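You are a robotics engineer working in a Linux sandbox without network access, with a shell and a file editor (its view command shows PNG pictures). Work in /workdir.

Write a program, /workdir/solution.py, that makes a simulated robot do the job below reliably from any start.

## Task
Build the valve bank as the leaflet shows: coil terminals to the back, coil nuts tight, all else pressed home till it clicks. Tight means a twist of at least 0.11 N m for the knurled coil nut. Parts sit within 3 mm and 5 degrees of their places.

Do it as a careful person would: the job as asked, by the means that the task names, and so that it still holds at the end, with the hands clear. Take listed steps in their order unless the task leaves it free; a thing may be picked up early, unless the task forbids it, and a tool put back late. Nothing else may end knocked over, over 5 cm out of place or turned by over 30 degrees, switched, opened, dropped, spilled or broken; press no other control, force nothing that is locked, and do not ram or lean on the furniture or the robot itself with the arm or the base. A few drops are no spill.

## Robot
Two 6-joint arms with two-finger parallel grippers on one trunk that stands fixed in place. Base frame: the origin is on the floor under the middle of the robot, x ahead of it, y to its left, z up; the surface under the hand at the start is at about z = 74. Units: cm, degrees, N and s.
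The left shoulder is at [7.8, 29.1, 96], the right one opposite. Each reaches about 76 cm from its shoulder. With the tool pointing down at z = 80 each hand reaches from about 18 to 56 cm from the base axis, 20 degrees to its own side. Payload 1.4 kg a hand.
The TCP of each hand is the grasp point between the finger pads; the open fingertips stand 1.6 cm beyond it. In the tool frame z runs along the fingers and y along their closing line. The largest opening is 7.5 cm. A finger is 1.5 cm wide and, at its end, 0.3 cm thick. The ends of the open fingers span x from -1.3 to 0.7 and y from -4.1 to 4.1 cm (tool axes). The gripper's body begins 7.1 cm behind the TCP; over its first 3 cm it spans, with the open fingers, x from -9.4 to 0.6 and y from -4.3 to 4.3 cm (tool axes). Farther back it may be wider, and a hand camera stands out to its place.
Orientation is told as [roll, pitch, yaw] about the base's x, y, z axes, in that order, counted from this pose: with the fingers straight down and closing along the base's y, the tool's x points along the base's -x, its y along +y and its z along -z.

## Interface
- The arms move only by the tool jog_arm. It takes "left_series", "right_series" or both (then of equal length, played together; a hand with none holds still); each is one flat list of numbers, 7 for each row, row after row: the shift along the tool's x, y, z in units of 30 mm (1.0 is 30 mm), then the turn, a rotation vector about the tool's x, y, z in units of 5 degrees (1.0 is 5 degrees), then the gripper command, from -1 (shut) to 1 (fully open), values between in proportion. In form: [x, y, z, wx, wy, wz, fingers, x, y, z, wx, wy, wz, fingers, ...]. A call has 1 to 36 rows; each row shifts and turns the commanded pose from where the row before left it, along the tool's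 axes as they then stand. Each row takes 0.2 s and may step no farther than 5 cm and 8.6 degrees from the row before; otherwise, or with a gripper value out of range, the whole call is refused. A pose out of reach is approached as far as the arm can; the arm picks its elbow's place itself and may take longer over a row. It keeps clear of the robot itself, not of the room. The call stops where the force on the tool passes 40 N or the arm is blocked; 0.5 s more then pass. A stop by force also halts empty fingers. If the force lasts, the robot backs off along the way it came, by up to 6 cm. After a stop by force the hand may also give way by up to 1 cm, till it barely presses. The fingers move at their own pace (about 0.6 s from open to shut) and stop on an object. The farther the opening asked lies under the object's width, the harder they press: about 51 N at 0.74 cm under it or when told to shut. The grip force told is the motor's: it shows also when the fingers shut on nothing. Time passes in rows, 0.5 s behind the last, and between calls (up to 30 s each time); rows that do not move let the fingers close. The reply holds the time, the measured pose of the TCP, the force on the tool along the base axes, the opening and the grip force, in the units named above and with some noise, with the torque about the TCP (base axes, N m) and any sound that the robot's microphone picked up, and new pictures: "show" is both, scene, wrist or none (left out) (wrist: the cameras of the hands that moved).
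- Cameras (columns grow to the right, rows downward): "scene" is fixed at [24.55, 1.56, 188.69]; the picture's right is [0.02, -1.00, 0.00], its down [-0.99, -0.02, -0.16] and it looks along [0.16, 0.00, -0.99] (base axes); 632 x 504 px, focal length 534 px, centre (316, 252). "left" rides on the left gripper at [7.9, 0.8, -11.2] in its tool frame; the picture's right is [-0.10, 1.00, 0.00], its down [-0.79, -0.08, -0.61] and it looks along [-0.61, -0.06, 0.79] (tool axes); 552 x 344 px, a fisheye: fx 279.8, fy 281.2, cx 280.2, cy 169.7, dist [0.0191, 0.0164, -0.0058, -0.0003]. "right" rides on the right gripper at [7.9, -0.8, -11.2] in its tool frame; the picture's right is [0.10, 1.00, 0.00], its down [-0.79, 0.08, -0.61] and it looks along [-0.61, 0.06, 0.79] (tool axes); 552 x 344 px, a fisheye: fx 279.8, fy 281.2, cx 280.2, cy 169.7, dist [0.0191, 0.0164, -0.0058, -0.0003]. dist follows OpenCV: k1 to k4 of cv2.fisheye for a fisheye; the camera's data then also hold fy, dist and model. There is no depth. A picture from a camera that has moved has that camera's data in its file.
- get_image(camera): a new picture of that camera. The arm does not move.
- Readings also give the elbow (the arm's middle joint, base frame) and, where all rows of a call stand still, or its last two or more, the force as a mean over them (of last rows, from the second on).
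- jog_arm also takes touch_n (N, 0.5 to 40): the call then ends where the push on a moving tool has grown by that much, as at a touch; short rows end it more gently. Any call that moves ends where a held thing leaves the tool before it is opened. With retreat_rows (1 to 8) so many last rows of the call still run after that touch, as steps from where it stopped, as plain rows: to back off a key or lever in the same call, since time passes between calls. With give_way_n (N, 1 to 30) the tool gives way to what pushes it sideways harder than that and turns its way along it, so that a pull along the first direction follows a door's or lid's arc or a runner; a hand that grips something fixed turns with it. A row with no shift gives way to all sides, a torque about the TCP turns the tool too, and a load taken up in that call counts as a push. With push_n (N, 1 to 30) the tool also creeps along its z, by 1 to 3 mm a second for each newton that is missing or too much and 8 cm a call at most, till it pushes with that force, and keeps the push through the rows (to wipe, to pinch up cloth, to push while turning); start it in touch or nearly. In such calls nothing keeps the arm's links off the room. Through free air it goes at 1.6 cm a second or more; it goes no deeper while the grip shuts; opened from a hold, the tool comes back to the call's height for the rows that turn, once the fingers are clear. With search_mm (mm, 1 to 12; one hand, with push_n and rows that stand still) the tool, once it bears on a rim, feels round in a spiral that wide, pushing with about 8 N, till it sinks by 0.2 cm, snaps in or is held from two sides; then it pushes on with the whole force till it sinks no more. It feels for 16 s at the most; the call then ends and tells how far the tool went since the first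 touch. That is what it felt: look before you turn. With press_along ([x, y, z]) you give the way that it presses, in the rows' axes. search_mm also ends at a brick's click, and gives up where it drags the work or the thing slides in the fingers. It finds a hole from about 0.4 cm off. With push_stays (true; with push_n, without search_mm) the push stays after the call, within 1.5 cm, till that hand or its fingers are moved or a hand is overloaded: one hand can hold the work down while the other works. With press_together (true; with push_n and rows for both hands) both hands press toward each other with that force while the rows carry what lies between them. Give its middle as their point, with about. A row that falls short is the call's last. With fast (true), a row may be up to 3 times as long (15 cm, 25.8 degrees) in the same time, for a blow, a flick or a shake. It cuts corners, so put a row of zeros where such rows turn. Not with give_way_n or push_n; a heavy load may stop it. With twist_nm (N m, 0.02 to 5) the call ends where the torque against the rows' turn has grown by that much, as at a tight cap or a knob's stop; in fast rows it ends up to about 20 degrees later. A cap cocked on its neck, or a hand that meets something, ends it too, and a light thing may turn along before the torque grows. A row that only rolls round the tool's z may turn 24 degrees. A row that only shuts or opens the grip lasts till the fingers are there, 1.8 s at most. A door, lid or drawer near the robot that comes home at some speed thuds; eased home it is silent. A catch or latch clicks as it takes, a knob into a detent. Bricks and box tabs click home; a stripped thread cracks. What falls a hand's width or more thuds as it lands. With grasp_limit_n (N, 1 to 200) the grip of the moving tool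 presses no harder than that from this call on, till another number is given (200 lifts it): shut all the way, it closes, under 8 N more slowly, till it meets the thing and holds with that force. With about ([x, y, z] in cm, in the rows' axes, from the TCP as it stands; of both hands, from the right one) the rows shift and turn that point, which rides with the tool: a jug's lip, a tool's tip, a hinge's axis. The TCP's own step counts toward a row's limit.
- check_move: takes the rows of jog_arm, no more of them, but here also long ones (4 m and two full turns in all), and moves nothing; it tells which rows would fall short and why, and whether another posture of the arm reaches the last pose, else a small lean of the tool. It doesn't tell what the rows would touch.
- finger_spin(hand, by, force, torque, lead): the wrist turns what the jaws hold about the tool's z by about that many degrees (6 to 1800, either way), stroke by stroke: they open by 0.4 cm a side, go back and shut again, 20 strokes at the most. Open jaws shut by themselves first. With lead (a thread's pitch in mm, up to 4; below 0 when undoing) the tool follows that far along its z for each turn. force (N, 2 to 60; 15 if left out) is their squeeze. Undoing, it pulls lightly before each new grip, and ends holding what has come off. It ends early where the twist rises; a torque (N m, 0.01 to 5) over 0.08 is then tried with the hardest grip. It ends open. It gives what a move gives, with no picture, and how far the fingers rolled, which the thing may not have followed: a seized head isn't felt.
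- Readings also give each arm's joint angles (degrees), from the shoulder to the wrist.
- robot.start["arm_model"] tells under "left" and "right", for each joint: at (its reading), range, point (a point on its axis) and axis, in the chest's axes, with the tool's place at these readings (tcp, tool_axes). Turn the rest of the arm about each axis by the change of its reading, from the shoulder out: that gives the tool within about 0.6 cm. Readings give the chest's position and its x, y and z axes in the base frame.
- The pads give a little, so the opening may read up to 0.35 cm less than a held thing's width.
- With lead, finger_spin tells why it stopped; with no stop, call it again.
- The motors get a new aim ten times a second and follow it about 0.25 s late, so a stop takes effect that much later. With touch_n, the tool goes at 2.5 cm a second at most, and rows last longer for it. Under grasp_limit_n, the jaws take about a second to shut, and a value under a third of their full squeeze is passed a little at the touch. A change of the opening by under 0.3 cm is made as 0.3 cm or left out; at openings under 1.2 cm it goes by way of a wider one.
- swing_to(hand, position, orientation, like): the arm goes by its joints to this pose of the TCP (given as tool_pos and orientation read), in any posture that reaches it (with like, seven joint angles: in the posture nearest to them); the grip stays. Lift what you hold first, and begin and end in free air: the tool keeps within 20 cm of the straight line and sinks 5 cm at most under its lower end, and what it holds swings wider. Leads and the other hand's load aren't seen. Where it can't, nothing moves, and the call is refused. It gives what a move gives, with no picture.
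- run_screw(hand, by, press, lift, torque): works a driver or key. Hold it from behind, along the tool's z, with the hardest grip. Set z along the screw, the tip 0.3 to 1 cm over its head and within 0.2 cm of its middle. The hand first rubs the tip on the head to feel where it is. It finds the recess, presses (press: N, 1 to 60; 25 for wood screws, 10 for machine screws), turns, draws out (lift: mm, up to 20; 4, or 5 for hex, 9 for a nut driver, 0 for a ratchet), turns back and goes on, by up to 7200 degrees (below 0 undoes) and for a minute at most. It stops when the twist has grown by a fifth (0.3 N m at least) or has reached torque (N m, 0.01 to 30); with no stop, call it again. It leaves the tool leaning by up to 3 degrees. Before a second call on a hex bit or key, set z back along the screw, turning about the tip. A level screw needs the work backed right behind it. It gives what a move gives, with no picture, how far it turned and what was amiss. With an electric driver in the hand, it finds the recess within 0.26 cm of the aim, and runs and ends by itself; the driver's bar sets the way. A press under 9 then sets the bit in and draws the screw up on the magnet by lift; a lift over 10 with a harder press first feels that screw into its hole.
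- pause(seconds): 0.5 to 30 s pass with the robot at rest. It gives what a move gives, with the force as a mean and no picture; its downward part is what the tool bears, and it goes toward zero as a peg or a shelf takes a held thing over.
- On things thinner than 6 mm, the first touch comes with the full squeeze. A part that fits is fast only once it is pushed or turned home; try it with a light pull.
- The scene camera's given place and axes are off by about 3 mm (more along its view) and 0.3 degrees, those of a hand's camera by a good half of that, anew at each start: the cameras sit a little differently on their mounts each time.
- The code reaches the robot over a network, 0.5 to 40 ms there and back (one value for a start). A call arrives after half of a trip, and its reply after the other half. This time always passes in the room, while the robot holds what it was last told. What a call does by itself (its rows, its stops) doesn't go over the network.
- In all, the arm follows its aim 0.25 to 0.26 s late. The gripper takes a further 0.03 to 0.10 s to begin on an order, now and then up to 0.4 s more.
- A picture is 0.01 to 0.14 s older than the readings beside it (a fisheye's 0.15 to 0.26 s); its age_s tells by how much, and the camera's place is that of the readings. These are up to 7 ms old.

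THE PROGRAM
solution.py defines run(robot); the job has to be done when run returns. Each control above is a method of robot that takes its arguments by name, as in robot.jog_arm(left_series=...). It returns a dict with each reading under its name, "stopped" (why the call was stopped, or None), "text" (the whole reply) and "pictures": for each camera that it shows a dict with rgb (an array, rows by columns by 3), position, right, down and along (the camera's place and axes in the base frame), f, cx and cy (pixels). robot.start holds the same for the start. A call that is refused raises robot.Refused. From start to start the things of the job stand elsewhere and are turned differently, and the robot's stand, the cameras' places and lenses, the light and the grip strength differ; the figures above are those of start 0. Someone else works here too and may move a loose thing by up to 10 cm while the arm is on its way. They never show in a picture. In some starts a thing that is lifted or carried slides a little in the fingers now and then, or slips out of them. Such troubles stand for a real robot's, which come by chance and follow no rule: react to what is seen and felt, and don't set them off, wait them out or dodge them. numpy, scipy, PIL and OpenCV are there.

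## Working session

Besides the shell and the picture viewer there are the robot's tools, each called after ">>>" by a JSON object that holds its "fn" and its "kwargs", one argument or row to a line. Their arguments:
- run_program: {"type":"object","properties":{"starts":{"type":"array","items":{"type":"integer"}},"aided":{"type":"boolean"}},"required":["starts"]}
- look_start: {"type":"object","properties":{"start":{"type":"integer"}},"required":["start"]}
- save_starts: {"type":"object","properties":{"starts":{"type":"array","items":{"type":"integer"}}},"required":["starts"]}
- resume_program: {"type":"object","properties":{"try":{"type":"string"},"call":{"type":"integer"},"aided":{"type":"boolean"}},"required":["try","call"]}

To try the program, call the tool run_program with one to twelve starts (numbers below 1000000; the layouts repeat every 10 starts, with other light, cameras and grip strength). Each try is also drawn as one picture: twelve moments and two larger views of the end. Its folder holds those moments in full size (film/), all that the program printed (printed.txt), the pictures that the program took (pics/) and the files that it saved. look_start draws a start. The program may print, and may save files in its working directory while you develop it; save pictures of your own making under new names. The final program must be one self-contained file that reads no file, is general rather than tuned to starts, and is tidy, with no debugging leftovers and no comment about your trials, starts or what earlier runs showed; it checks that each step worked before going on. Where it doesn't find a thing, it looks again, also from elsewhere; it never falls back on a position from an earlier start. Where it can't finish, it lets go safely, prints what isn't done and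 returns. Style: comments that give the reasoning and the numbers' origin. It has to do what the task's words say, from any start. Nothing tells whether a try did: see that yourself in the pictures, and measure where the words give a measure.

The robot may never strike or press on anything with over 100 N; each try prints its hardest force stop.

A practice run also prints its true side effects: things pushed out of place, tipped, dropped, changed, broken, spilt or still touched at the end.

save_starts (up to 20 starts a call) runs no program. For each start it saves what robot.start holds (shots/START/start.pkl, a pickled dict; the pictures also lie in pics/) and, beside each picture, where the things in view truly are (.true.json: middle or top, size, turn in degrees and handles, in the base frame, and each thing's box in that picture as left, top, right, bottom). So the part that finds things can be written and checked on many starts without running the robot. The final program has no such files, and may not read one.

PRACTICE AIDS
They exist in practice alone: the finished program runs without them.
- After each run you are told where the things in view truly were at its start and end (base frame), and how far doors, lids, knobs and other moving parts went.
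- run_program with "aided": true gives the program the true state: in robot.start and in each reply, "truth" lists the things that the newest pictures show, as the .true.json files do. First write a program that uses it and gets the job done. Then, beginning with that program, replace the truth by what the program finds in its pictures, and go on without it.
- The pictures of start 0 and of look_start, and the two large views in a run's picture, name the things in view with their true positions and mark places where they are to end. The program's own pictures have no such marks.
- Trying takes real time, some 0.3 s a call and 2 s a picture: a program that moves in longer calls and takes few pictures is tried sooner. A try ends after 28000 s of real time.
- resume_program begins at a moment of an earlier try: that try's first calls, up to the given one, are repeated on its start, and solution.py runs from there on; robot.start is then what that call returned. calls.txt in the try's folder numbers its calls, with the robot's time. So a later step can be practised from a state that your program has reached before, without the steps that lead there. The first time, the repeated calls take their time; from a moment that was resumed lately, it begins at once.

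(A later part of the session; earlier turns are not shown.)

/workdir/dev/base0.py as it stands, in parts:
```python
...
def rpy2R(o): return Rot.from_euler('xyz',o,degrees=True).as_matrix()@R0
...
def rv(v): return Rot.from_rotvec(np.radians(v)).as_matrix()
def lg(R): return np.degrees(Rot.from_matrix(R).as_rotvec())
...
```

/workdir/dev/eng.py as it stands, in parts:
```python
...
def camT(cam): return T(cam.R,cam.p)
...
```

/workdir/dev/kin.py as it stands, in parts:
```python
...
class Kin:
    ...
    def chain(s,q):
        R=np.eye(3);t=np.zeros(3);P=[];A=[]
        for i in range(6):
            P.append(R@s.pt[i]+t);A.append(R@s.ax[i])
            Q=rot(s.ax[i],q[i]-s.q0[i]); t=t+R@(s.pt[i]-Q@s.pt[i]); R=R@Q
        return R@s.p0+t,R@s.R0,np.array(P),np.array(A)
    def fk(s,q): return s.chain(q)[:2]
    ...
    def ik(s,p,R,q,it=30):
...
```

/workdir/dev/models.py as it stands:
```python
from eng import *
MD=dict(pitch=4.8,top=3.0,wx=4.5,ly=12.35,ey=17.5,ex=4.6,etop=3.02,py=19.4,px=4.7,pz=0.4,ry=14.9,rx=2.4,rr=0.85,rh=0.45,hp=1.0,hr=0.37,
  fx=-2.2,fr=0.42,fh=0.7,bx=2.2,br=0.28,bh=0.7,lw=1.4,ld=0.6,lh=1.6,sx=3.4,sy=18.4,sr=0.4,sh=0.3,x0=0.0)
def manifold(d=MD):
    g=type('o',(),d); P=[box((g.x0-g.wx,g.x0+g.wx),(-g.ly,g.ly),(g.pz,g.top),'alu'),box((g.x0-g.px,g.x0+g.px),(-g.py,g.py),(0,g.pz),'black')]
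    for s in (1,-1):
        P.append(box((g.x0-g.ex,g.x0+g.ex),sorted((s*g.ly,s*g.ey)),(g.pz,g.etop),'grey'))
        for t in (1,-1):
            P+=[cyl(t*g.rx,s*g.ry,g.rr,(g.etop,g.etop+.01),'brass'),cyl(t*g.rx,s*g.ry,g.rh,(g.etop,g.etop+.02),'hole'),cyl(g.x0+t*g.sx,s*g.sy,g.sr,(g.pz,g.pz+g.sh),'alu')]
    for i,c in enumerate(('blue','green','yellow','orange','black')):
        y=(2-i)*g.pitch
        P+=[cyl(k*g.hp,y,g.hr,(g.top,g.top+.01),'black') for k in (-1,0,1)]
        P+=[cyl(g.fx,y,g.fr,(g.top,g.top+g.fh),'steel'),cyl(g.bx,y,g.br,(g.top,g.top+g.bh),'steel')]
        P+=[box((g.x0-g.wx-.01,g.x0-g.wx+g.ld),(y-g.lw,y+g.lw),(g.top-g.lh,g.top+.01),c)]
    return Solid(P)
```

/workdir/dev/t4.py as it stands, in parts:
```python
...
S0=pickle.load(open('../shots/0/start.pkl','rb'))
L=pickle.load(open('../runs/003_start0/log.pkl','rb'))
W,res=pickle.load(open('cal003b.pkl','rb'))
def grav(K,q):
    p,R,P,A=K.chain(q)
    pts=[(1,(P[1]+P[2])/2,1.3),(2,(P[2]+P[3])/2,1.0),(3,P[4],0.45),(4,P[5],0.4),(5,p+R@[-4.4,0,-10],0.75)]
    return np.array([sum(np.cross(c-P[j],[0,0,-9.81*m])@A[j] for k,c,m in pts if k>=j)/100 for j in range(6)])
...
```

View /workdir/v/m.png

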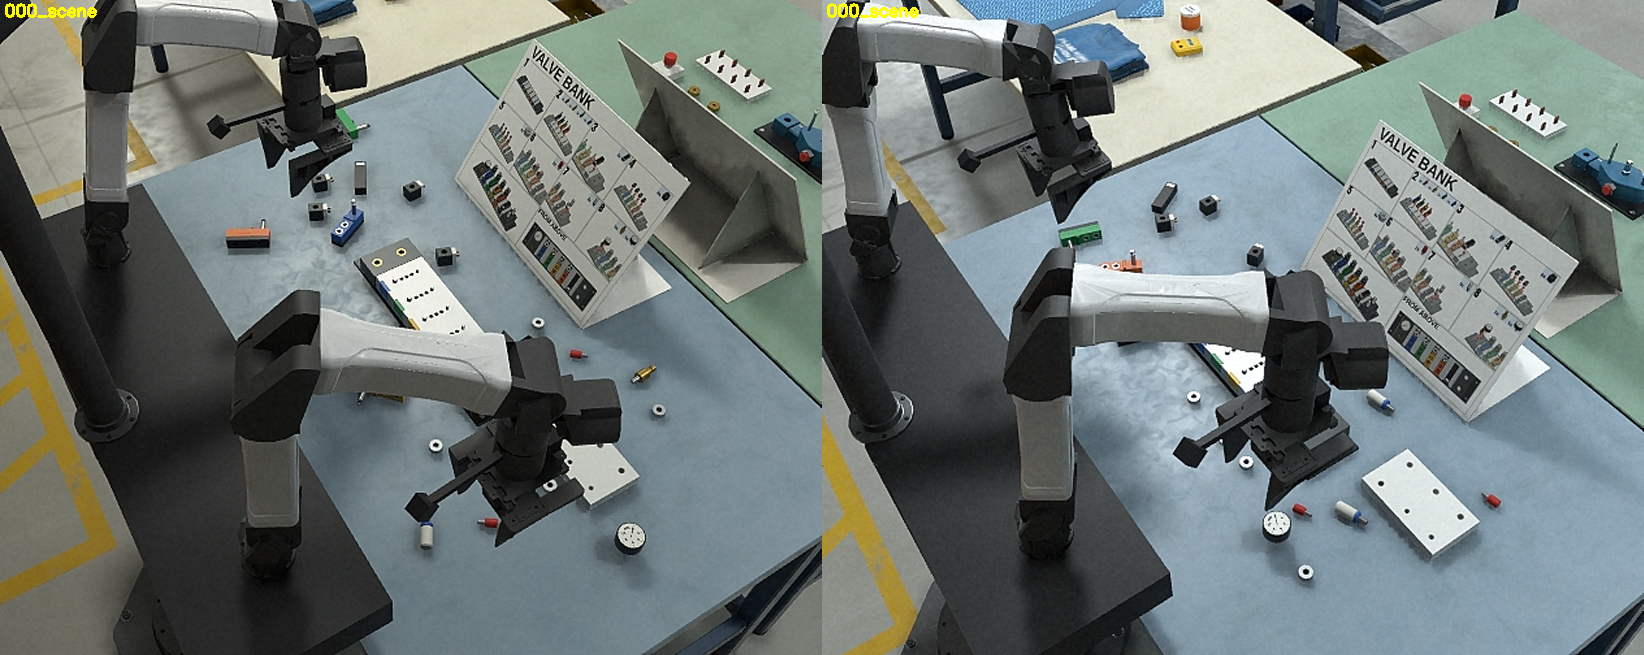

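```bash
cd /workdir/dev; cat > t7.py <<'EOF'
exec(open('t4.py').read().split('for side in')[0])
side='right';K=Kin(S0,side)
e=L[2];r=e['reply'];mount=inv(T(rpy2R(r[side+'_orientation']),r[side+'_tool_pos']))@camT(Cam(r['pictures'][side]))
for i,M,qq in res:
    e=L[i]
    if e['side']!=side or e['tag']!='step1': continue
    r=e['reply']; q=np.array(r[side+'_joint angles'])[J]; Tm=T(rpy2R(r[side+'_orientation']),r[side+'_tool_pos'])
    Tt=W@inv(M)@inv(mount)
    print(i,q,Tm[:3,3],Tt[:3,3]-Tm[:3,3],lg(Tt[:3,:3]@Tm[:3,:3].T))
for side in ('right','left'):
    K=Kin(S0,side); D=[]
    for i,M,qq in res:
        e=L[i]
        if e['side']!=side or e['tag']!='rand': continue
        r=e['reply']; q=np.array(r[side+'_joint angles'])[J]; Tm=T(rpy2R(r[side+'_orientation']),r[side+'_tool_pos'])
        c=Cam(r['pictures'][side]); qc=K.ik(*e['cmd'],q); qp=np.array(L[i-1]['reply'][side+'_joint angles'])[J]
        D.append((q,Tm,inv(Tm)@camT(c),W@inv(M),grav(K,q),np.sign(q-qp),q-qc))
    mount=T(Rot.from_matrix([d[2][:3,:3] for d in D]).mean().as_matrix(),np.mean([d[2][:3,3] for d in D],0))
    for name in ('sign','dq','both','sign+geo'):
        def f(x,rep=False):
            o=[]
            import copy; K2=copy.copy(K)
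            if 'geo' in name: K2.pt=K.pt+x[34:52].reshape(6,3); K2.ax=np.array([rv(v)@a for v,a in zip(x[52:70].reshape(6,3),K.ax)])
            for q,Tm,_,C,g,s,dq in D:
                qt=q+x[:6]+x[6:12]*g+(name!='dq')*x[12:18]*s+(name in('dq','both'))*x[28:34]*dq
                p,R=K2.fk(qt); Ct=T(rv([0,0,x[27]]),x[24:27])@T(R,p)@mount@T(rv(x[21:24]),x[18:21])
                o.append(np.r_[(Ct@inv(mount))[:3,3]-(C@inv(mount))[:3,3],lg(Ct[:3,:3]@C[:3,:3].T)])
            o=np.array(o)
            if rep: return o
            return np.r_[(o/[.05,.05,.05,.15,.15,.15]).ravel(),x/np.r_[[3]*6,[3]*6,[1]*6,[.15]*3,[.2]*3,[.5]*3,.3,[1]*6,[.2]*18,[.5]*18]]
        x=least_squares(f,np.zeros(70),loss='soft_l1',max_nfev=25).x
        o=f(x,True)
        print(name,o.std(0),np.median(np.abs(o),0)*1.48,'\n  off',x[:6],'g',x[6:12],'b',x[12:18],'dq',x[28:34],'mount',x[18:24],'W',x[24:28])
EOF
python3 t7.py
```

```text
74 [31.1 59.  45.9 72.5 89.6 31. ] [45.13 -3.58 84.91] [-0.42 -0.83 -0.44] [-0.98  2.68 -2.42]
75 [31.3 59.5 45.1 73.1 89.6 31. ] [45.11 -3.48 84.93] [-0.23 -0.83 -0.46] [-0.96  2.49 -2.52]
76 [31.4 60.1 44.  73.4 89.6 31.1] [45.22 -3.31 84.83] [-0.26 -0.96 -0.38] [-0.96  2.54 -2.62]
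77 [31.4 60.4 43.4 73.7 89.6 31.1] [45.26 -3.25 84.83] [-0.2  -0.96 -0.45] [-0.96  2.52 -2.62]
78 [31.4 61.  42.1 74.5 89.6 31.1] [45.39 -3.17 84.98] [-0.19 -0.94 -0.5 ] [-0.91  2.51 -2.62]
79 [31.6 61.8 40.7 75.  89.6 31.2] [45.43 -2.97 84.9 ] [-0.13 -1.07 -0.4 ] [-0.91  2.49 -2.64]
80 [31.7 62.3 39.2 75.9 89.6 31.3] [45.51 -2.8  85.08] [-0.23 -1.03 -0.57] [-1.06  2.63 -2.62]
81 [32.  62.7 38.7 76.3 89.6 31.5] [45.39 -2.62 85.03] [-0.1  -1.09 -0.42] [-0.99  2.47 -2.73]
82 [32.1 63.5 36.9 77.  89.6 31.7] [45.5  -2.37 85.09] [-0.16 -1.1  -0.46] [-1.01  2.58 -2.67]
83 [32.3 64.5 34.8 78.1 89.6 31.9] [45.56 -2.1  85.14] [-0.13 -1.14 -0.51] [-0.96  2.5  -2.66]
84 [32.5 64.9 34.3 78.4 89.6 32.1] [45.47 -1.97 85.1 ] [-0.13 -1.07 -0.44] [-0.95  2.47 -2.69]
85 [32.7 65.5 33.2 78.7 89.6 32.3] [45.48 -1.75 84.97] [-0.16 -1.14 -0.4 ] [-1.    2.59 -2.71]
86 [32.7 65.7 32.8 79.  89.6 32.4] [45.48 -1.7  85.03] [-0.21 -1.01 -0.5 ] [-1.09  2.59 -2.62]
87 [32.7 65.7 32.7 79.  89.6 32.3] [45.51 -1.72 85.03] [-0.25 -1.   -0.51] [-1.09  2.71 -2.61]
88 [32.6 65.9 33.5 79.  89.6 32.3] [45.28 -1.95 84.63] [-0.18 -0.86 -0.32] [-0.93  2.39 -2.6 ]
89 [32.5 65.9 34.8 78.6 89.6 32.3] [45.09 -2.22 84.08] [-0.24 -0.75 -0.23] [-0.87  2.3  -2.49]
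90 [32.4 66.  36.4 77.8 89.6 32.3] [44.82 -2.46 83.35] [-0.37 -0.74 -0.42] [-1.11  2.36 -2.39]
91 [32.4 66.  37.4 77.3 89.6 32.3] [44.64 -2.6  82.87] [-0.25 -0.65 -0.24] [-0.94  2.19 -2.4 ]
92 [32.3 65.6 38.7 76.6 89.6 32.2] [44.53 -2.72 82.69] [-0.39 -0.69 -0.63] [-1.22  2.51 -2.41]
93 [32.  65.2 39.6 76.2 89.6 32.2] [44.57 -3.01 82.65] [-0.54 -0.56 -0.64] [-1.2   2.56 -2.19]
94 [31.8 64.3 41.1 75.4 89.6 32.2] [44.56 -3.17 82.76] [-0.47 -0.63 -0.75] [-1.3   2.72 -2.38]
95 [31.7 63.7 42.5 74.8 89.6 32. ] [44.48 -3.39 82.7 ] [-0.42 -0.58 -0.65] [-1.21  2.5  -2.44]
96 [31.5 63.4 42.8 74.6 89.6 31.8] [44.55 -3.49 82.75] [-0.44 -0.63 -0.66] [-1.15  2.52 -2.42]
97 [31.3 62.7 44.2 74.  89.6 31.6] [44.54 -3.78 82.76] [-0.49 -0.53 -0.62] [-1.19  2.58 -2.41]
98 [31.1 62.1 45.4 73.4 89.6 31.4] [44.48 -4.01 82.73] [-0.47 -0.59 -0.61] [-1.19  2.65 -2.32]
99 [30.8 61.8 46.  73.1 89.6 31.2] [44.54 -4.26 82.73] [-0.44 -0.48 -0.59] [-1.11  2.44 -2.35]
100 [30.7 61.3 46.9 72.7 89.7 31.1] [44.5  -4.39 82.76] [-0.41 -0.63 -0.65] [-1.23  2.55 -2.41]
101 [30.4 61.2 47.4 72.3 89.7 30.8] [44.58 -4.64 82.67] [-0.45 -0.48 -0.54] [-1.16  2.5  -2.38]
102 [30.3 60.8 48.1 71.9 89.7 30.7] [44.57 -4.76 82.64] [-0.39 -0.6  -0.58] [-1.15  2.5  -2.4 ]
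103 [30.1 60.6 48.5 71.7 89.7 30.5] [44.61 -4.91 82.63] [-0.46 -0.58 -0.58] [-1.15  2.49 -2.35]
104 [30.  60.2 49.3 71.3 89.7 30.3] [44.58 -5.04 82.64] [-0.49 -0.66 -0.61] [-1.21  2.61 -2.44]
105 [29.7 60.  49.6 71.2 89.7 30.1] [44.6  -5.29 82.65] [-0.44 -0.52 -0.59] [-1.15  2.47 -2.32]
106 [29.7 60.  49.7 71.2 89.7 30.1] [44.6  -5.29 82.66] [-0.38 -0.67 -0.57] [-1.13  2.5  -2.47]
107 [29.8 59.9 49.7 71.2 89.7 30.1] [44.56 -5.27 82.66] [-0.34 -0.69 -0.56] [-1.13  2.49 -2.47]
108 [29.9 59.9 49.7 71.2 89.7 30.1] [44.54 -5.19 82.68] [-0.32 -0.77 -0.57] [-1.12  2.48 -2.57]
109 [30.  59.9 49.7 71.3 89.7 30.1] [44.44 -5.11 82.68] [-0.21 -0.85 -0.57] [-1.03  2.38 -2.67]
110 [30.1 59.9 48.4 71.4 89.7 30.1] [44.92 -4.79 83.22] [-0.61 -1.13 -1.02] [-1.59  3.34 -2.66]
111 [30.1 59.9 47.5 71.9 89.7 30.2] [45.08 -4.67 83.64] [-0.3  -0.99 -0.82] [-1.19  2.86 -2.66]
112 [30.1 59.9 47.5 72.  89.7 30.2] [45.05 -4.66 83.64] [-0.15 -0.92 -0.57] [-0.93  2.48 -2.64]
113 [30.4 59.9 46.7 72.2 89.7 30.2] [45.15 -4.36 83.91] [-0.19 -1.13 -0.67] [-1.08  2.71 -2.77]
sign [0.1  0.13 0.08 0.26 0.37 0.21] [0.08 0.08 0.05 0.16 0.26 0.22] 
  off [-0.24  0.14 -0.66  1.8  -0.84  2.51] g [ 0.    0.03  0.2   0.21  1.07 -0.03] b [-0.14 -0.09 -0.05 -0.15 -0.16 -0.56] dq [0. 0. 0. 0. 0. 0.] mount [ 0.29  0.11 -0.28 -0.09 -0.26 -0.37] W [ 0.85 -0.73 -0.39  0.06]
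dq [0.08 0.1  0.07 0.25 0.38 0.19] [0.05 0.07 0.06 0.11 0.38 0.19] 
  off [-0.28 -0.41 -0.03  2.04 -0.86  2.46] g [ 0.    0.06  0.08  0.14  0.59 -0.01] b [ 0.  0.  0. -0. -0.  0.] dq [ 0.52  0.05 -0.01  0.21  0.22  0.51] mount [ 0.24  0.1  -0.27 -0.08 -0.27 -0.36] W [ 0.88 -0.67 -0.51  0.07]
both [0.08 0.09 0.07 0.24 0.38 0.18] [0.06 0.07 0.05 0.13 0.35 0.16] 
  off [-0.27 -0.04 -0.4   1.94 -0.86  2.47] g [-0.    0.04  0.14  0.1   0.23 -0.01] b [-0.03 -0.06 -0.04 -0.09  0.2  -0.33] dq [ 0.45  0.01 -0.05  0.11  0.47  0.2 ] mount [ 0.25  0.1  -0.28 -0.1  -0.26 -0.35] W [ 0.84 -0.69 -0.41  0.06]
sign+geo [0.09 0.12 0.07 0.23 0.34 0.19] [0.07 0.1  0.05 0.2  0.29 0.19] 
  off [ 0.36 -1.24 -0.05  1.76 -0.51  2.52] g [-0.    0.1   0.09  0.43  0.43 -0.02] b [-0.14 -0.1  -0.07 -0.17 -0.19 -0.54] dq [-0.  0. -0. -0. -0.  0.] mount [ 0.15  0.07 -0.03 -0.06 -0.04 -0.08] W [ 0.72 -0.9  -0.52  0.07]
sign [0.12 0.14 0.1  0.23 0.31 0.15] [0.06 0.11 0.08 0.25 0.26 0.15] 
  off [-0.34 -1.78  2.02  2.52 -0.55  3.66] g [ 0.    0.14 -0.3   0.78 -0.12  0.01] b [-0.11 -0.02  0.05 -0.21 -0.25 -0.46] dq [0. 0. 0. 0. 0. 0.] mount [-0.15  0.03 -0.   -0.25  0.04  0.07] W [ 0.85 -0.22 -0.88 -0.09]
dq [0.09 0.1  0.11 0.22 0.31 0.17] [0.08 0.1  0.09 0.23 0.23 0.16] 
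  off [-0.36 -1.08  1.53  1.99 -0.59  3.61] g [-0.    0.11 -0.14  0.5  -0.08  0.01] b [-0. -0.  0. -0.  0.  0.] dq [0.55 0.08 0.08 0.2  0.3  0.52] mount [-0.09  0.   -0.02 -0.23  0.08  0.09] W [ 0.83 -0.24 -0.44 -0.09]
both [0.09 0.1  0.11 0.22 0.31 0.17] [0.07 0.11 0.09 0.27 0.24 0.18] 
  off [-0.36 -1.44  1.43  2.36 -0.57  3.61] g [ 0.    0.12 -0.17  0.63 -0.06  0.01] b [ 0.    0.06  0.07 -0.13 -0.1   0.04] dq [0.51 0.07 0.05 0.06 0.17 0.56] mount [-0.1   0.03 -0.04 -0.23  0.06  0.08] W [ 0.86 -0.25 -0.75 -0.09]
sign+geo [0.11 0.13 0.09 0.18 0.31 0.15] [0.07 0.11 0.03 0.2  0.28 0.13] 
  off [ 0.18 -1.37  4.12  2.09 -0.68  3.8 ] g [ 0.    0.14 -0.73  0.95  0.43 -0.  ] b [-0.1   0.    0.09 -0.16 -0.24 -0.46] dq [-0. -0.  0.  0. -0.  0.] mount [-0.04 -0.    0.02 -0.01  0.01  0.02] W [ 0.77 -0.09 -0.65 -0.09]
```

```bash
cd /workdir/dev; python3 -c "
import pickle,numpy as np
from kin import *
np.set_printoptions(precision=3,suppress=True,linewidth=200)
for side in ('left','right'):
    A=[]
    for s in range(20):
        S=pickle.load(open(f'../shots/{s}/start.pkl','rb')); K=Kin(S,side); p,R,P,ax=K.chain([0,0,90,0,90,0])
        c=S['pictures'][side]; from base0 import rpy2R; Rt=rpy2R(S[side+'_orientation'])
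        A.append(np.r_[P[0,:2],P[1,[0,2]],P[2,[0,2]],P[3,[0,2]],P[4,0],P[5,2],p,Rt.T@(c['position']-S[side+'_tool_pos']),Rt.T@c['right'],Rt.T@c['along']])
    print(np.mean(A,0),'\n',np.std(A,0))
"
mkdir -p /workdir/src; cd /workdir/src
cat > a_head.py <<'EOF'
"""Builds the valve bank of the leaflet with two soft arms and their hand cameras."""
import itertools

import cv2
import numpy as np
from scipy import ndimage
from scipy.spatial import ConvexHull
from scipy.spatial.transform import Rotation

TABLE = 74.0                      # cm, the bench top (task sheet)
EX, EY, EZ = np.eye(3)


# ---------------------------------------------------------------- poses
# A pose is a 4 x 4 matrix in cm; angles are in degrees. Most helpers take stacks of them.

def turn(vector):
    vector = np.asarray(vector, float)
    flat = Rotation.from_rotvec(np.radians(vector.reshape(-1, 3))).as_matrix()
    return flat.reshape(vector.shape[:-1] + (3, 3))


def turn_of(matrix):
    return np.degrees(Rotation.from_matrix(matrix[..., :3, :3]).as_rotvec())


def pose(rotation=np.eye(3), place=(0, 0, 0)):
    rotation, place = np.asarray(rotation, float), np.asarray(place, float)
    out = np.zeros(np.broadcast_shapes(rotation.shape[:-2], place.shape[:-1]) + (4, 4))
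    out[..., :3, :3], out[..., :3, 3], out[..., 3, 3] = rotation, place, 1
    return out


def shift(*xyz):
    return pose(place=xyz[0] if len(xyz) == 1 else xyz)


def spin(axis, angle):
    return pose(turn(np.multiply.outer(angle, axis)))


def inverse(m):
    back = np.swapaxes(m[..., :3, :3], -1, -2)
    return pose(back, -(back @ m[..., :3, 3:])[..., 0])


def carry(m, points):
    """Points of a pose's own frame, in the outer frame."""
    points = np.asarray(points, float)
    return points @ np.swapaxes(m[..., :3, :3], -1, -2) + (m[..., None, :3, 3] if m.ndim > 2 else m[:3, 3])


def gap(a, b):
    """Shift and turn, in the outer axes, that lead from pose a to pose b."""
    return np.r_[b[:3, 3] - a[:3, 3], turn_of(b[:3, :3] @ a[:3, :3].T)]


def moved(m, step):
    """The pose after such a shift and turn."""
    return pose(turn(step[3:]) @ m[:3, :3], m[:3, 3] + step[:3])


def unit(v):
    return v / np.maximum(np.linalg.norm(v, axis=-1, keepdims=True), 1e-9)


def norm(v):
    return np.linalg.norm(v, axis=-1)


class Snag(Exception):
    """A step did not work out; the caller looks again and tries anew."""

EOF
cat > e_arm.py <<'EOF'

# ---------------------------------------------------------------- the arms
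# Link lengths, from robot.start["arm_model"]: the shoulder is 2 cm off the first joint's axis,
# then come the upper arm, the cranked forearm, the wrist link and the TCP, 4.41 cm off the roll axis.
SHOULDER, UPPER, FORE, WRIST = 2.0, 26.4, np.array([24.5, 6.0]), 7.4
TCP = pose([[0, 0, 1], [0, 1, 0], [-1, 0, 0]], [16.63, 0, -4.41])
DOWN = pose(np.diag([-1.0, 1.0, -1.0]))             # the tool pose that reads [0, 0, 0]
JOINTS = [0, 1, 3, 4, 5, 6]                         # the third of the seven readings is a dummy
# Degrees by which each joint stops short of its aim (friction), and its droop, as the readings show them.
STICK = np.array([0.30, 1.55, 1.05, 0.75, 0.85, 0.95])
DROOP = np.array([0.0, 0.1, 0.5, -0.2, 0.1, 0.0])
# Share of that lag by which a link trails its own motor, as the hand camera shows it.
GIVE = np.array([0.50, 0.06, 0.05, 0.18, 0.25, 0.52])
PARK = np.array([95.0, -5.0, 105.0, 75.0, 0.0, 0.0])   # pointing sideways, out of the scene camera's way


class Arm:
    """One arm: kinematics, moves that allow for friction, and a running estimate of its true pose.

    Joint angles are kept with the signs of the right arm and with the wrist's 90 degrees taken off.
    """

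    def __init__(self, robot, side):
        self.robot, self.side = robot, side
        model, chest = robot.start["arm_model"][side], np.array(robot.start["chest position"])
        mirror = np.sign(model["axis"][0][2])
        self.signs = np.array([mirror, 1, 1, 1, -mirror, mirror])
        self.zero = np.array([0, 0, 0, 0, 90.0, 0])
        self.limits = np.sort((np.array(model["range"])[JOINTS].T - self.zero) * self.signs, axis=0)
        self.base = chest + [model["point"][0][0], model["point"][0][1], model["point"][1][2]]
        self.outward = np.sign(self.base[1])
        self.grip, self.held, self.q = 1.0, None, None
        # Unknowns of the true pose and their spread: 6 joint offsets, sag of three joints, GIVE's error,
        # the shoulder's place, the camera's mount, and a remainder that holds only near the last look.
        self.spread = np.r_[1.0, 1.0, 1.5, 2.0, 1.5, 3.0, [0.08, 0.15, 0.5], [0.15, 0.04, 0.04, 0.1, 0.15, 0.15],
                            [0.6] * 3, [0.15] * 3, [0.2] * 3, [0.12] * 3, [0.25] * 3]
        self.errors, self.doubt = np.zeros(len(self.spread)), np.diag(self.spread ** 2)
        self.note(robot.start)
        self.aim = self.q.copy()
        self.aim_pose = self.read.copy()
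        self.mount = inverse(self.read) @ Picture(robot.start["pictures"][side]).pose

    def frames(self, q):
        """Poses of the six joints and of the TCP."""
        q = np.asarray(q, float)
        out = [shift(self.base) @ spin(EZ, q[..., 0])]
        for link, axis, angle in (((SHOULDER, 0, 0), EY, q[..., 1]), ((0, 0, UPPER), EY, q[..., 2] - 90),
                                  ((FORE[0], 0, FORE[1]), EY, q[..., 3]), ((WRIST, 0, 0), EZ, q[..., 4]),
                                  ((0, 0, 0), EX, q[..., 5])):
            out.append(out[-1] @ pose(turn(np.multiply.outer(angle, axis)), link))
        return out + [out[-1] @ TCP]

    def forward(self, q):
        return self.frames(q)[-1]

    def jacobian(self, q):
        """cm and degrees at the TCP for each degree of each joint."""
        frames = np.array(self.frames(q))
        axes = frames[np.arange(6), :3, [2, 1, 1, 1, 2, 0]]
        return np.vstack([np.radians(np.cross(axes, frames[6, :3, 3] - frames[:6, :3, 3])).T, axes.T])

    def solve(self, tool):
        """Joint angles (elbow up) for TCP poses; NaN where the arm is too short."""
        hand = tool @ inverse(TCP)
        wrist = hand[..., :3, 3] - self.base
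        q1 = np.degrees(np.arctan2(wrist[..., 1], wrist[..., 0]))
        r = turn(np.multiply.outer(-q1, EZ)) @ hand[..., :3, :3]
        pitch = np.arctan2(-r[..., 2, 0], r[..., 0, 0])
        q5 = np.degrees(np.arcsin(np.clip(r[..., 1, 0], -1, 1)))
        q6 = np.degrees(np.arctan2(-r[..., 1, 2], r[..., 1, 1]))
        out = norm(wrist[..., :2]) - SHOULDER - WRIST * np.cos(pitch)
        up = wrist[..., 2] + WRIST * np.sin(pitch)
        fore, crank = norm(FORE), np.arctan2(FORE[0], FORE[1])
        cosine = (out ** 2 + up ** 2 - UPPER ** 2 - fore ** 2) / (2 * UPPER * fore)
        bend = np.arccos(np.where(np.abs(cosine) < 1, cosine, np.nan))
        q2 = np.degrees(np.arctan2(out, up) - np.arctan2(fore * np.sin(bend), UPPER + fore * np.cos(bend)))
        q3 = np.degrees(bend - crank) + 90
        return np.stack([q1, q2, q3, np.degrees(pitch) - q2 - q3 + 90, q5, q6], axis=-1)

    def room(self, q):
        """Degrees left to the nearest joint limit; the elbow's is where it is nearly straight."""
        low = np.maximum(self.limits[0], [-125, -30, 20, -88, -70, -118])
        high = np.minimum(self.limits[1], [125, 118, 150, 88, 70, 118])
        return np.nan_to_num(np.minimum(q - low, high - q), nan=-99).min(axis=-1)

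    # -- the true pose

    def bias(self, q, errors):
        """What the links' angles have beyond the readings; the sag grows with each joint's lever."""
        reach = np.radians(np.cumsum(q[..., 1:4], axis=-1))
        lever = np.stack([9 * np.sin(reach[..., 0]) + 5 * np.sin(reach[..., 1]), 5 * np.sin(reach[..., 1]),
                          np.sin(reach[..., 2])], axis=-1)
        out = np.broadcast_to(errors[:6], q.shape).copy()
        out[..., 1:4] += (errors[6:9] + [0.06, 0.1, 0.5]) * lever
        return out

    def true_pose(self, q, lag=0.0, errors=None):
        e = self.errors if errors is None else errors
        tool = self.forward(q + self.bias(q, e) + (GIVE + e[9:15]) * np.clip(lag, -1.6, 1.6))
        return pose(turn(e[27:30]) @ tool[..., :3, :3], tool[..., :3, 3] + e[15:18] + e[24:27])

    def lens(self, errors=None):
        """The camera in the tool's frame."""
        return moved(self.mount, (self.errors if errors is None else errors)[18:24])

    @property
    def tool(self):
        return self.true_pose(self.q, self.q - self.aim)

    def joints_for(self, tool):
        """The readings at which the tool truly has this pose."""
        e = self.errors
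        links = self.solve(pose(turn(-e[27:30]) @ tool[..., :3, :3], tool[..., :3, 3] - e[15:18] - e[24:27]))
        return links - self.bias(links - self.bias(links, e), e)

    def learn(self, seen, weight):
        """Kalman update from a camera pose that a picture gave; weight is its inverse covariance."""
        def camera(e):
            return self.true_pose(self.q, self.q - self.aim, e) @ self.lens(e)
        e, noise = self.errors, np.linalg.inv(weight + 1e-4 * np.eye(6))
        for _ in range(2):
            now = camera(e)
            slope = np.array([gap(now, camera(e + 1e-3 * d)) for d in np.eye(len(e))]).T / 1e-3
            gain = self.doubt @ slope.T @ np.linalg.inv(slope @ self.doubt @ slope.T + noise)
            e = self.errors + gain @ (gap(now, seen) + slope @ (e - self.errors))
        self.errors, self.doubt = e, self.doubt - gain @ slope @ self.doubt

    def note(self, reply):
        """Takes in a reply's readings."""
        self.reply, side = reply, self.side
        self.width = reply[side + "_grip_width"]
        rotation = Rotation.from_euler("xyz", reply[side + "_orientation"], degrees=True).as_matrix()
        self.read = pose(rotation, reply[side + "_tool_pos"]) @ DOWN
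        q = (np.array(reply[side + "_joint angles"])[JOINTS] - self.zero) * self.signs
        # The joints are told to 0.1 degree only; the pose, told to 0.1 mm, refines them.
        slope, trust = self.jacobian(q), np.diag([9.0, 9, 9, 1, 1, 1])
        q = q + np.linalg.solve(slope.T @ trust @ slope + np.eye(6), slope.T @ trust @ gap(self.forward(q), self.read))
        if self.q is not None:
            # The remainder fades over some 20 degrees of joint travel.
            keep = np.ones(len(self.errors))
            keep[24:] = np.exp(-norm(q - self.q) / 20)
            self.errors = self.errors * keep
            self.doubt = self.doubt * np.outer(keep, keep) + np.diag(self.spread ** 2 * (1 - keep ** 2))
        self.q = q

    # -- moving

    def send(self, aims, grip=None, rest=0, **options):
        """Plays joint aims as rows, then rest rows that stand still."""
        self.grip = self.grip if grip is None else grip
        rows, poses = [], [self.aim_pose]
        for tool in list(self.forward(np.array(aims))) if len(aims) else []:
            step = inverse(poses[-1]) @ tool
            rows.append(np.r_[step[:3, 3] / 3, turn_of(step) / 5, self.grip])
            poses.append(tool)
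        rows += [np.r_[np.zeros(6), self.grip]] * rest
        poses += poses[-1:] * rest
        for first in range(0, len(rows), 36):
            series = [round(float(v), 5) for row in rows[first:first + 36] for v in row]
            self.note(self.robot.jog_arm(**{self.side + "_series": series}, **options))
            text = self.reply["text"]
            if self.reply["stopped"] or "commanded pose is now" in text or "out of reach" in text:
                self.aim, self.aim_pose = self.q.copy(), self.read.copy()
                break
            self.aim_pose = poses[min(first + 36, len(rows))]
            self.aim = self.solve(self.aim_pose)
        return self.reply

    def follow(self, path, speed=4.0, **options):
        """Runs through joint postures, leading each joint by its friction. speed is in cm a row."""
        aims, q, lead = [], self.q, self.aim - self.q
        for goal in path:
            probe = self.forward(np.linspace(q, goal, 7))
            length = 6 * max(norm(np.diff(probe[:, :3, 3], axis=0)).max() / speed,
                             norm(turn_of(inverse(probe[:-1]) @ probe[1:])).max() / min(2 * speed, 7.0))
            count = max(1, int(np.ceil(length)))
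            # A joint that hardly has to move is left as it is.
            lead = np.where(np.abs(goal - q) > 0.15, STICK * np.sign(goal - q) - DROOP, lead)
            aims += list(np.linspace(q, goal, count + 1)[1:] + lead)
            q = goal
        return self.send(self.paced(aims), **options)

    def paced(self, aims):
        """The aims within the joints' ranges and split into steps that a row may take."""
        out = [self.aim]
        for aim in np.clip(aims, np.maximum(self.limits[0] + 0.5, [-180, -90, 16, -90, -90, -180]), self.limits[1] - 0.5):
            step = gap(*self.forward(np.array([out[-1], aim])))
            count = int(max(norm(step[:3]) / 4.7, norm(step[3:]) / 8.1)) + 1
            out += list(np.linspace(out[-1], aim, count + 1)[1:])
        return out[1:]

    def line(self, goal, step=1.0):
        """Joint postures along the straight line to a true TCP pose."""
        start = self.true_pose(self.q)
        way = gap(start, goal)
        count = int(max(norm(way[:3]) / step, norm(way[3:]) / (8 * step))) + 1
        path = self.joints_for(np.array([moved(start, way * k / count) for k in range(1, count + 1)]))
        if self.room(path).min() < -3:
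            raise Snag("out of reach")
        return path

    def settle(self, goal, within=0.06, tries=6):
        """Creeps up on a true TCP pose: the joints stick, so each try adds what is still missing."""
        for _ in range(tries):
            miss = gap(self.tool, goal)
            if norm(miss[:3]) < within and norm(miss[3:]) < 12 * within:
                break
            slope, trust = self.jacobian(self.q), np.diag([1, 1, 1, 0.01, 0.01, 0.01])
            step = np.linalg.solve(slope.T @ trust @ slope + 2e-3 * np.eye(6), slope.T @ trust @ miss)
            loaded = (self.aim - self.q + DROOP) * np.sign(step)
            slack = np.maximum(0.7 * STICK - loaded, 0) * (np.abs(step) > [0.05, 0.12, 0.15, 0.15, 0.12, 0.3])
            self.send(self.paced([self.aim + step + slack * np.sign(step)]), rest=1)
        return gap(self.tool, goal)

    def fingers(self, width, **options):
        """Opens to a width in cm, or shuts for 0."""
        return self.send([], grip=float(np.clip(width / 3.75 - 1, -1, 1)), rest=4, **options)

    def look(self):
        """A picture at rest, with the best estimate of the camera's pose."""
        self.send([], rest=2, show="wrist")
        if self.side not in self.reply["pictures"]:
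            self.note(self.robot.get_image(camera=self.side))
        return Picture(self.reply["pictures"][self.side], self.tool @ self.lens())

EOF
cat > c_see.py <<'EOF'

# ---------------------------------------------------------------- pictures

class Picture:
    """A picture and its camera (pinhole or fisheye)."""

    def __init__(self, data, camera=None):
        self.rgb = data["rgb"]
        axes = Rotation.from_matrix(np.column_stack([data["right"], data["down"], data["along"]]))
        self.pose = pose(axes.as_matrix(), data["position"]) if camera is None else camera
        self.focal = np.array([data["f"], data.get("fy", data["f"])])
        self.centre = np.array([data["cx"], data["cy"]]) - 0.5
        self.bend = np.array(data["dist"]) if data.get("model") == "fisheye" else None
        self.blurred = {}

    def stretch(self, angle):
        return 1 + angle ** 2 * np.polyval(self.bend[::-1], angle ** 2)

    def pixels(self, points):
        """Pixels of points in the camera's frame."""
        if self.bend is None:
            return points[..., :2] / points[..., 2:] * self.focal + self.centre
        angle = np.arctan2(norm(points[..., :2]), points[..., 2])[..., None]
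        return unit(points[..., :2]) * angle * self.stretch(angle) * self.focal + self.centre

    def project(self, points):
        return self.pixels(carry(inverse(self.pose), points))

    def rays(self, pixels):
        """Directions of pixels in the camera's frame."""
        flat = (np.asarray(pixels, float) - self.centre) / self.focal
        if self.bend is None:
            return unit(np.concatenate([flat, np.ones_like(flat[..., :1])], axis=-1))
        angle = radius = norm(flat)[..., None]
        for _ in range(4):
            angle = radius / self.stretch(angle)
        return np.concatenate([unit(flat) * np.sin(angle), np.cos(angle)], axis=-1)

    def on_level(self, pixels, z):
        way = self.rays(pixels) @ self.pose[:3, :3].T
        return self.pose[:3, 3] + way * (z - self.pose[2, 3]) / way[..., 2:]

    def smooth(self, sigma):
        if sigma not in self.blurred:
            self.blurred[sigma] = cv2.GaussianBlur(self.rgb.astype(np.float32), (0, 0), sigma)
        return self.blurred[sigma]


def sample(image, pixels):
    """Interpolated values of an image at an array of pixels."""
    flat = pixels.reshape(-1, 2).astype(np.float32)
    grid = np.resize(flat, (len(flat) // 512 + 1, 512, 2))
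    out = cv2.remap(image, grid[..., 0], grid[..., 1], cv2.INTER_LINEAR, borderMode=cv2.BORDER_REPLICATE)
    return out.reshape((-1,) + image.shape[2:])[:len(flat)].reshape(pixels.shape[:-1] + image.shape[2:])

EOF
cat > /workdir/dev/rec.py <<'EOF'

import pickle, time, os, sys
np.set_printoptions(precision=2,suppress=True,linewidth=200)
REC=[]
def rec(tag,arm,pic,**k):
    REC.append(dict(tag=tag,side=arm.side,pic=arm.reply['pictures'][arm.side],pose=pic.pose.copy(),q=arm.q.copy(),aim=arm.aim.copy(),tool=arm.tool,width=arm.width,truth=arm.reply.get('truth'),**k))
def dump(): pickle.dump(REC,open('rec.pkl','wb'))
def extra(reply):
    return [l for l in reply['text'].split('\n') if not l.startswith(('time','left_','right_','chest','left j','right j'))]
def view(arm,target,az,elev,dist,off=0):
    """tool pose whose camera looks at target from azimuth az (direction of view), elevation"""
    R=spin(EZ,az)@DOWN@spin(EY,elev-55)
    cam=R@arm.mount; d=cam[:3,:3]@unit(np.array([0,-0.25+off,1.]))
    return shift(np.array(target)-d*dist-cam[:3,3])@R
def hop(arm,tool,lift=12):
    q=arm.joints_for(tool)
    if arm.room(q)<1: return False
    def up(q):
        q=q.copy()
        while arm.forward(q)[2,3]<88: q[1]-=2
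        return q
    near=np.abs(q-arm.q).max()<12
    arm.follow([q] if near else [up(arm.q),up(q),q],speed=3.0)
    if extra(arm.reply): print(extra(arm.reply))
    m=arm.settle(tool,0.1,3)
    return True
EOF
cat > /workdir/dev/e3.py <<'EOF'
def run(robot):
    A={s:Arm(robot,s) for s in ('left','right')}
    L,R=A['left'],A['right']
    for a in A.values():
        print(a.side,a.q,gap(a.forward(a.q),a.read),a.solve(a.read)-a.q,a.limits)
        a.follow([PARK*[a.outward,1,1,1,1,1]]); print(a.q,extra(a.reply))
    L.errors[:6]=np.array([-0.36,-1.08,1.53,1.99,-0.59,3.61])*L.signs; L.errors[6:9]=[0.05,-0.24,0]; L.errors[15:18]=[.83,-.24,-.44]
    R.errors[:6]=np.array([-0.28,-0.41,-0.03,2.04,-0.86,2.46])*R.signs; R.errors[6:9]=[0.0,-0.02,-.36]; R.errors[15:18]=[.88,-.67,-.51]
    r=robot.get_image(camera='scene'); print(r.keys()); REC.append(dict(tag='scene',pic=r['pictures']['scene']))
    def shoot(a,name,target,views):
        for az,el,dist in views:
            t=view(a,target,az,el,dist)
            low=min(carry(t,[[0,4,1.6],[0,-4,1.6],[-9.4,4,-7],[-9.4,-4,-7],[9,0,-10]])[:,2])
            if low<(78.6 if name in('man','gauge') else 77.6): t=shift(0,0,(78.6 if name in('man','gauge') else 77.6)-low)@t
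            if name=='blue' and low<81: t=shift(0,0,81-max(low,77.6))@t
            if not hop(a,t): print('no',name,az,el); continue
            rec(name,a,a.look()); print(name,az,el,gap(a.tool,t),extra(a.reply))
    V=lambda az:[(az+d,el,dist) for d,el,dist in ((0,55,17),(60,50,17),(-60,50,17),(100,45,17),(-100,45,17),(0,25,19),(50,25,19),(-50,25,19),(0,75,17))]
    shoot(R,'nip',[42.3,-25.6,74.7],V(0))
    shoot(R,'stop',[39,-30.4,74.7],V(0)[:5])
    shoot(R,'gauge',[33.8,-27.3,77],V(0)[5:])
    shoot(R,'nut',[42.9,-46.8,74.7],V(-20))
    shoot(R,'sil',[61.5,-37.5,74.7],V(-10))
    shoot(R,'rack',[52.5,-34.5,76],V(0)[:7])
    shoot(R,'man',[48,-13,77],[(20,15,17),(60,15,17),(0,15,17),(80,20,17),(20,60,16),(100,40,16)])
    for y in (-8,-16,-22):
        t=shift(62,y,84)@spin(EZ,10)@DOWN@spin(EY,-38)
        if hop(R,t): rec('leaf',R,R.look())
    # fingers
    t=shift(30,-30,86)@DOWN@spin(EY,20); hop(R,t)
    for w in (7.5,5.5,3.5,2.0,0):
        R.fingers(w); rec('fing',R,R.look())
    R.fingers(7.5)
    R.follow([R.q-[0,15,0,0,0,0],PARK*[-1,1,1,1,1,1]])
    shoot(L,'green',[33.7,29.9,75.1],V(0))
    shoot(L,'blue',[48.6,28.3,77],V(0))
    shoot(L,'coil',[54.5,43.7,75.3],V(15))
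    shoot(L,'coil2',[45,22.2,75.3],[(-100,45,19),(-110,30,20),(90,45,19)])
    shoot(L,'plate',[43.7,40.4,75],V(15))
    shoot(L,'yellow',[63,2,75],[(-20,25,19),(0,20,19),(-40,30,19)])
    shoot(L,'orange',[72.4,33,75],[(0,20,22),(40,20,22),(-40,20,22)])
    t=shift(26,38,86)@DOWN@spin(EY,20); hop(L,t)
    for w in (7.5,5.5,3.5,2.0,0):
        L.fingers(w); rec('fing',L,L.look())
    dump()
EOF
cat a_head.py c_see.py e_arm.py ../dev/rec.py ../dev/e3.py > ../solution.py; python3 -c "
import sys; sys.path.insert(0,'/workdir'); from solution import *
class Rb: start=pickle.load(open('/workdir/shots/0/start.pkl','rb'))
for s in ('left','right'):
    a=Arm(Rb,s); print(a.q,gap(a.forward(a.q),a.read),a.solve(a.read)-a.q)
    t=view(a,[50,0,74],0,25,17); print(t, (t@a.mount)[:3,3])
"
```

```text
[  6.003  30.001   8.004  95.999   8.003 122.4    32.503 128.4    39.903 128.399  56.533  30.001 124.      7.899   0.771 -11.275  -0.097   0.995  -0.     -0.609  -0.059   0.791] 
 [0.01  0.008 0.01  0.009 0.009 0.011 0.009 0.01  0.01  0.011 0.01  0.011 0.013 0.035 0.038 0.019 0.001 0.    0.001 0.001 0.001 0.001]
[  6.003 -29.999   8.003  95.999   8.003 122.399  32.503 128.399  39.904 128.399  56.533 -29.999 123.999   7.892  -0.782 -11.272   0.098   0.995  -0.     -0.609   0.06    0.791] 
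 [0.01  0.008 0.009 0.009 0.01  0.01  0.01  0.01  0.012 0.01  0.012 0.008 0.012 0.051 0.042 0.034 0.001 0.    0.001 0.001 0.001 0.001]
[-26.69   7.98  91.44  80.12  -0.81 -26.  ] [ 0.01 -0.    0.02  0.02  0.05 -0.  ] [ 0.    0.08 -0.14  0.11 -0.    0.01]
[[-0.87  0.    0.5  48.83]
 [ 0.    1.    0.   -0.12]
 [-0.5   0.   -0.87 78.32]
 [ 0.    0.    0.    1.  ]] [36.33  0.67 84.08]
[-23.81   6.4  101.09  73.65  -0.51 -23.  ] [ 0.   -0.    0.01  0.02  0.05 -0.  ] [-0.    0.06 -0.09  0.09  0.   -0.  ]
[[-0.87  0.    0.5  48.76]
 [ 0.    1.    0.    0.17]
 [-0.5   0.   -0.87 78.25]
 [ 0.    0.    0.    1.  ]] [36.32 -0.65 84.08]
```

>>> {"fn": "run_program", "kwargs": {
  "starts": [0]
}}

```text
start 0: the program ran to its end; ended at 780 s after 421 calls; force stops 0; side effects: none; picture: runs/004_start0/film.png
truly, at the start (base frame, cm): plug-on coil middle [54.5, 43.7, 75.3], turned -101.0 degrees; plug-on coil middle [45.0, 22.2, 75.3], turned -78.0 degrees; plug-on coil middle [60.7, 27.3, 75.3], turned -62.0 degrees; plug-on coil middle [64.7, 11.2, 75.3], turned -83.0 degrees; blue bank valve middle [48.6, 28.3, 77.0], turned -121.0 degrees; green bank valve middle [33.7, 29.9, 75.1], turned -97.0 degrees; yellow bank valve middle [63.0, 2.0, 75.1], turned 174.0 degrees; orange bank valve middle [72.4, 33.0, 75.1], turned 80.0 degrees; knurled coil nut middle [37.4, -34.8, 74.6], turned -1.0 degrees; knurled coil nut middle [27.3, -31.9, 74.6], turned -37.0 degrees; knurled coil nut middle [59.4, -18.8, 74.6], turned 147.0 degrees; knurled coil nut middle [42.9, -46.8, 74.6], turned -130.0 degrees; blanking plate middle [43.7, 40.4, 74.9], turned 51.0 degrees; port stopper middle [39.0, -30.4, 74.6], turned -105.0 degrees; port stopper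 middle [62.7, -32.1, 74.6], turned 152.0 degrees; push-in gauge middle [33.8, -27.3, 76.1], turned 105.0 degrees
truly, at the end (base frame, cm): plug-on coil middle [54.5, 43.7, 75.3], turned -101.0 degrees; plug-on coil middle [45.0, 22.2, 75.3], turned -78.0 degrees; plug-on coil middle [60.7, 27.3, 75.3], turned -62.0 degrees; plug-on coil middle [64.7, 11.2, 75.3], turned -83.0 degrees; blue bank valve middle [48.6, 28.3, 77.0], turned -121.0 degrees; green bank valve middle [33.7, 29.9, 75.1], turned -97.0 degrees; yellow bank valve middle [63.0, 2.0, 75.1], turned 174.0 degrees; orange bank valve middle [72.4, 33.0, 75.1], turned 80.0 degrees; knurled coil nut middle [37.4, -34.8, 74.6], turned -1.0 degrees; knurled coil nut middle [27.3, -31.9, 74.6], turned -37.0 degrees; knurled coil nut middle [59.4, -18.8, 74.6], turned 147.0 degrees; knurled coil nut middle [42.9, -46.8, 74.6], turned -130.0 degrees; blanking plate middle [43.7, 40.4, 74.9], turned 51.0 degrees; port stopper middle [39.0, -30.4, 74.6], turned -105.0 degrees; port stopper middle [62.7, -32.1, 74.6], turned 152.0 degrees; push-in gauge middle [33.8, -27.3, 76.1], turned 105.0 degrees
5 [ 0.29  0.17  0.09  0.   -0.52  0.41] []
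rack 0 25 [-0.06  0.05  0.04  0.49  0.11 -0.89] []
rack 50 25 [-0.04 -0.1   0.11  0.08 -0.22 -0.39] []
man 20 15 [ 0.13  0.12 -0.08  0.08 -0.12  0.31] []
man 60 15 [-0.08  0.01 -0.1  -0.12  0.07 -0.04] []
man 0 15 [-0.1   0.   -0.31 -0.12  0.56  0.37] []
man 80 20 [-0.01  0.   -0.07  0.62  0.33  0.18] []
no man 20 60
man 100 40 [-0.1   0.12  0.    0.51  0.16 -0.21] []
green 0 55 [-0.27  0.04 -0.07 -0.1   0.45  0.6 ] []
green 60 50 [-0.31 -0.11 -0.21 -0.06  0.46 -0.89] []
green -60 50 [-0.04  0.09  0.04  0.15  0.03  0.9 ] []
green 100 45 [-0.34 -0.29 -0.21 -0.13  0.6  -0.36] []
green -100 45 [-0.05  0.12 -0.13  0.05 -0.02 -0.55] []
no green 0 25
green 50 25 [-0.07  0.01 -0.04  0.13  0.72  0.03] []
green -50 25 [ 0.08  0.02 -0.03 -0.19 -0.1   0.25] []
green 0 75 [ 0.26 -0.06  0.04  0.13 -0.73 -0.1 ] []
blue 0 55 [ 0.4   0.25  0.32 -0.08 -1.08 -0.1 ] []
blue 60 50 [-0.05 -0.28  0.15 -0.19  0.07 -0.13] []
blue -60 50 [-0.06 -0.    0.01  0.17  0.12  0.33] []
blue 100 45 [-0.03 -0.03  0.02 -0.12 -0.29  0.16] []
blue -100 45 [ 0.04  0.07  0.1   0.03 -0.08 -0.33] []
blue 0 25 [-0.26 -0.1  -0.28  0.12  0.35 -0.61] []
blue 50 25 [-0.01  0.05  0.01 -0.5  -0.03 -0.08] []
blue -50 25 [ 0.1   0.09 -0.05  0.56 -0.33 -0.25] []
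no blue 0 75
no coil 15 55
coil 75 50 [ 0.52  0.01  0.62  0.22 -1.23 -0.55] []
coil -45 50 [-0.35 -0.02 -0.03 -0.04  0.73  0.12] []
coil 115 45 [-0.44 -0.15 -0.27 -0.44  0.95 -0.43] []
coil -85 45 [-0.38 -0.02 -0.1   0.03  0.55 -0.11] []
coil 15 25 [-0.15 -0.14  0.05 -0.25  0.14 -0.26] []
coil 65 25 [-0.12  0.08 -0.01  0.04 -0.07 -0.27] []
coil -35 25 [ 0.25  0.27  0.34  0.92 -0.7   0.35] []
no coil 15 75
coil2 -100 45 [ 0.16 -0.15  0.09 -0.39 -0.39 -0.34] []
coil2 -110 30 [-0.02 -0.01  0.04  0.14  0.2   0.43] []
coil2 90 45 [-0.17  0.2   0.02 -0.08  0.49 -0.31] []
plate 15 55 [ 0.11  0.31  0.22  0.35 -0.58  0.05] []
plate 75 50 [-0.03 -0.03  0.09  0.04 -0.16 -0.46] []
plate -45 50 [-0.    0.1   0.12  0.2  -0.33 -0.08] []
plate 115 45 [-0.13 -0.11 -0.02 -0.06  0.1  -0.65] []
plate -85 45 [-0.04  0.24 -0.    0.21  0.04  0.12] []
plate 15 25 [ 0.1  -0.03  0.08 -0.14 -0.43  0.51] []
plate 65 25 [ 0.01 -0.02  0.06  0.13 -0.01 -0.13] []
plate -35 25 [ 0.06 -0.1  -0.06  0.1  -0.3   0.7 ] []
no plate 15 75
yellow -20 25 [-0.37 -0.01 -0.52  0.1   0.68 -0.61] []
yellow 0 20 [-0.28  0.25 -0.46  0.45  0.99 -0.45] []
no yellow -40 30
orange 0 20 [ 0.1   0.06  0.32 -0.1  -0.5   0.49] []
no orange 40 20
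no orange -40 20
```

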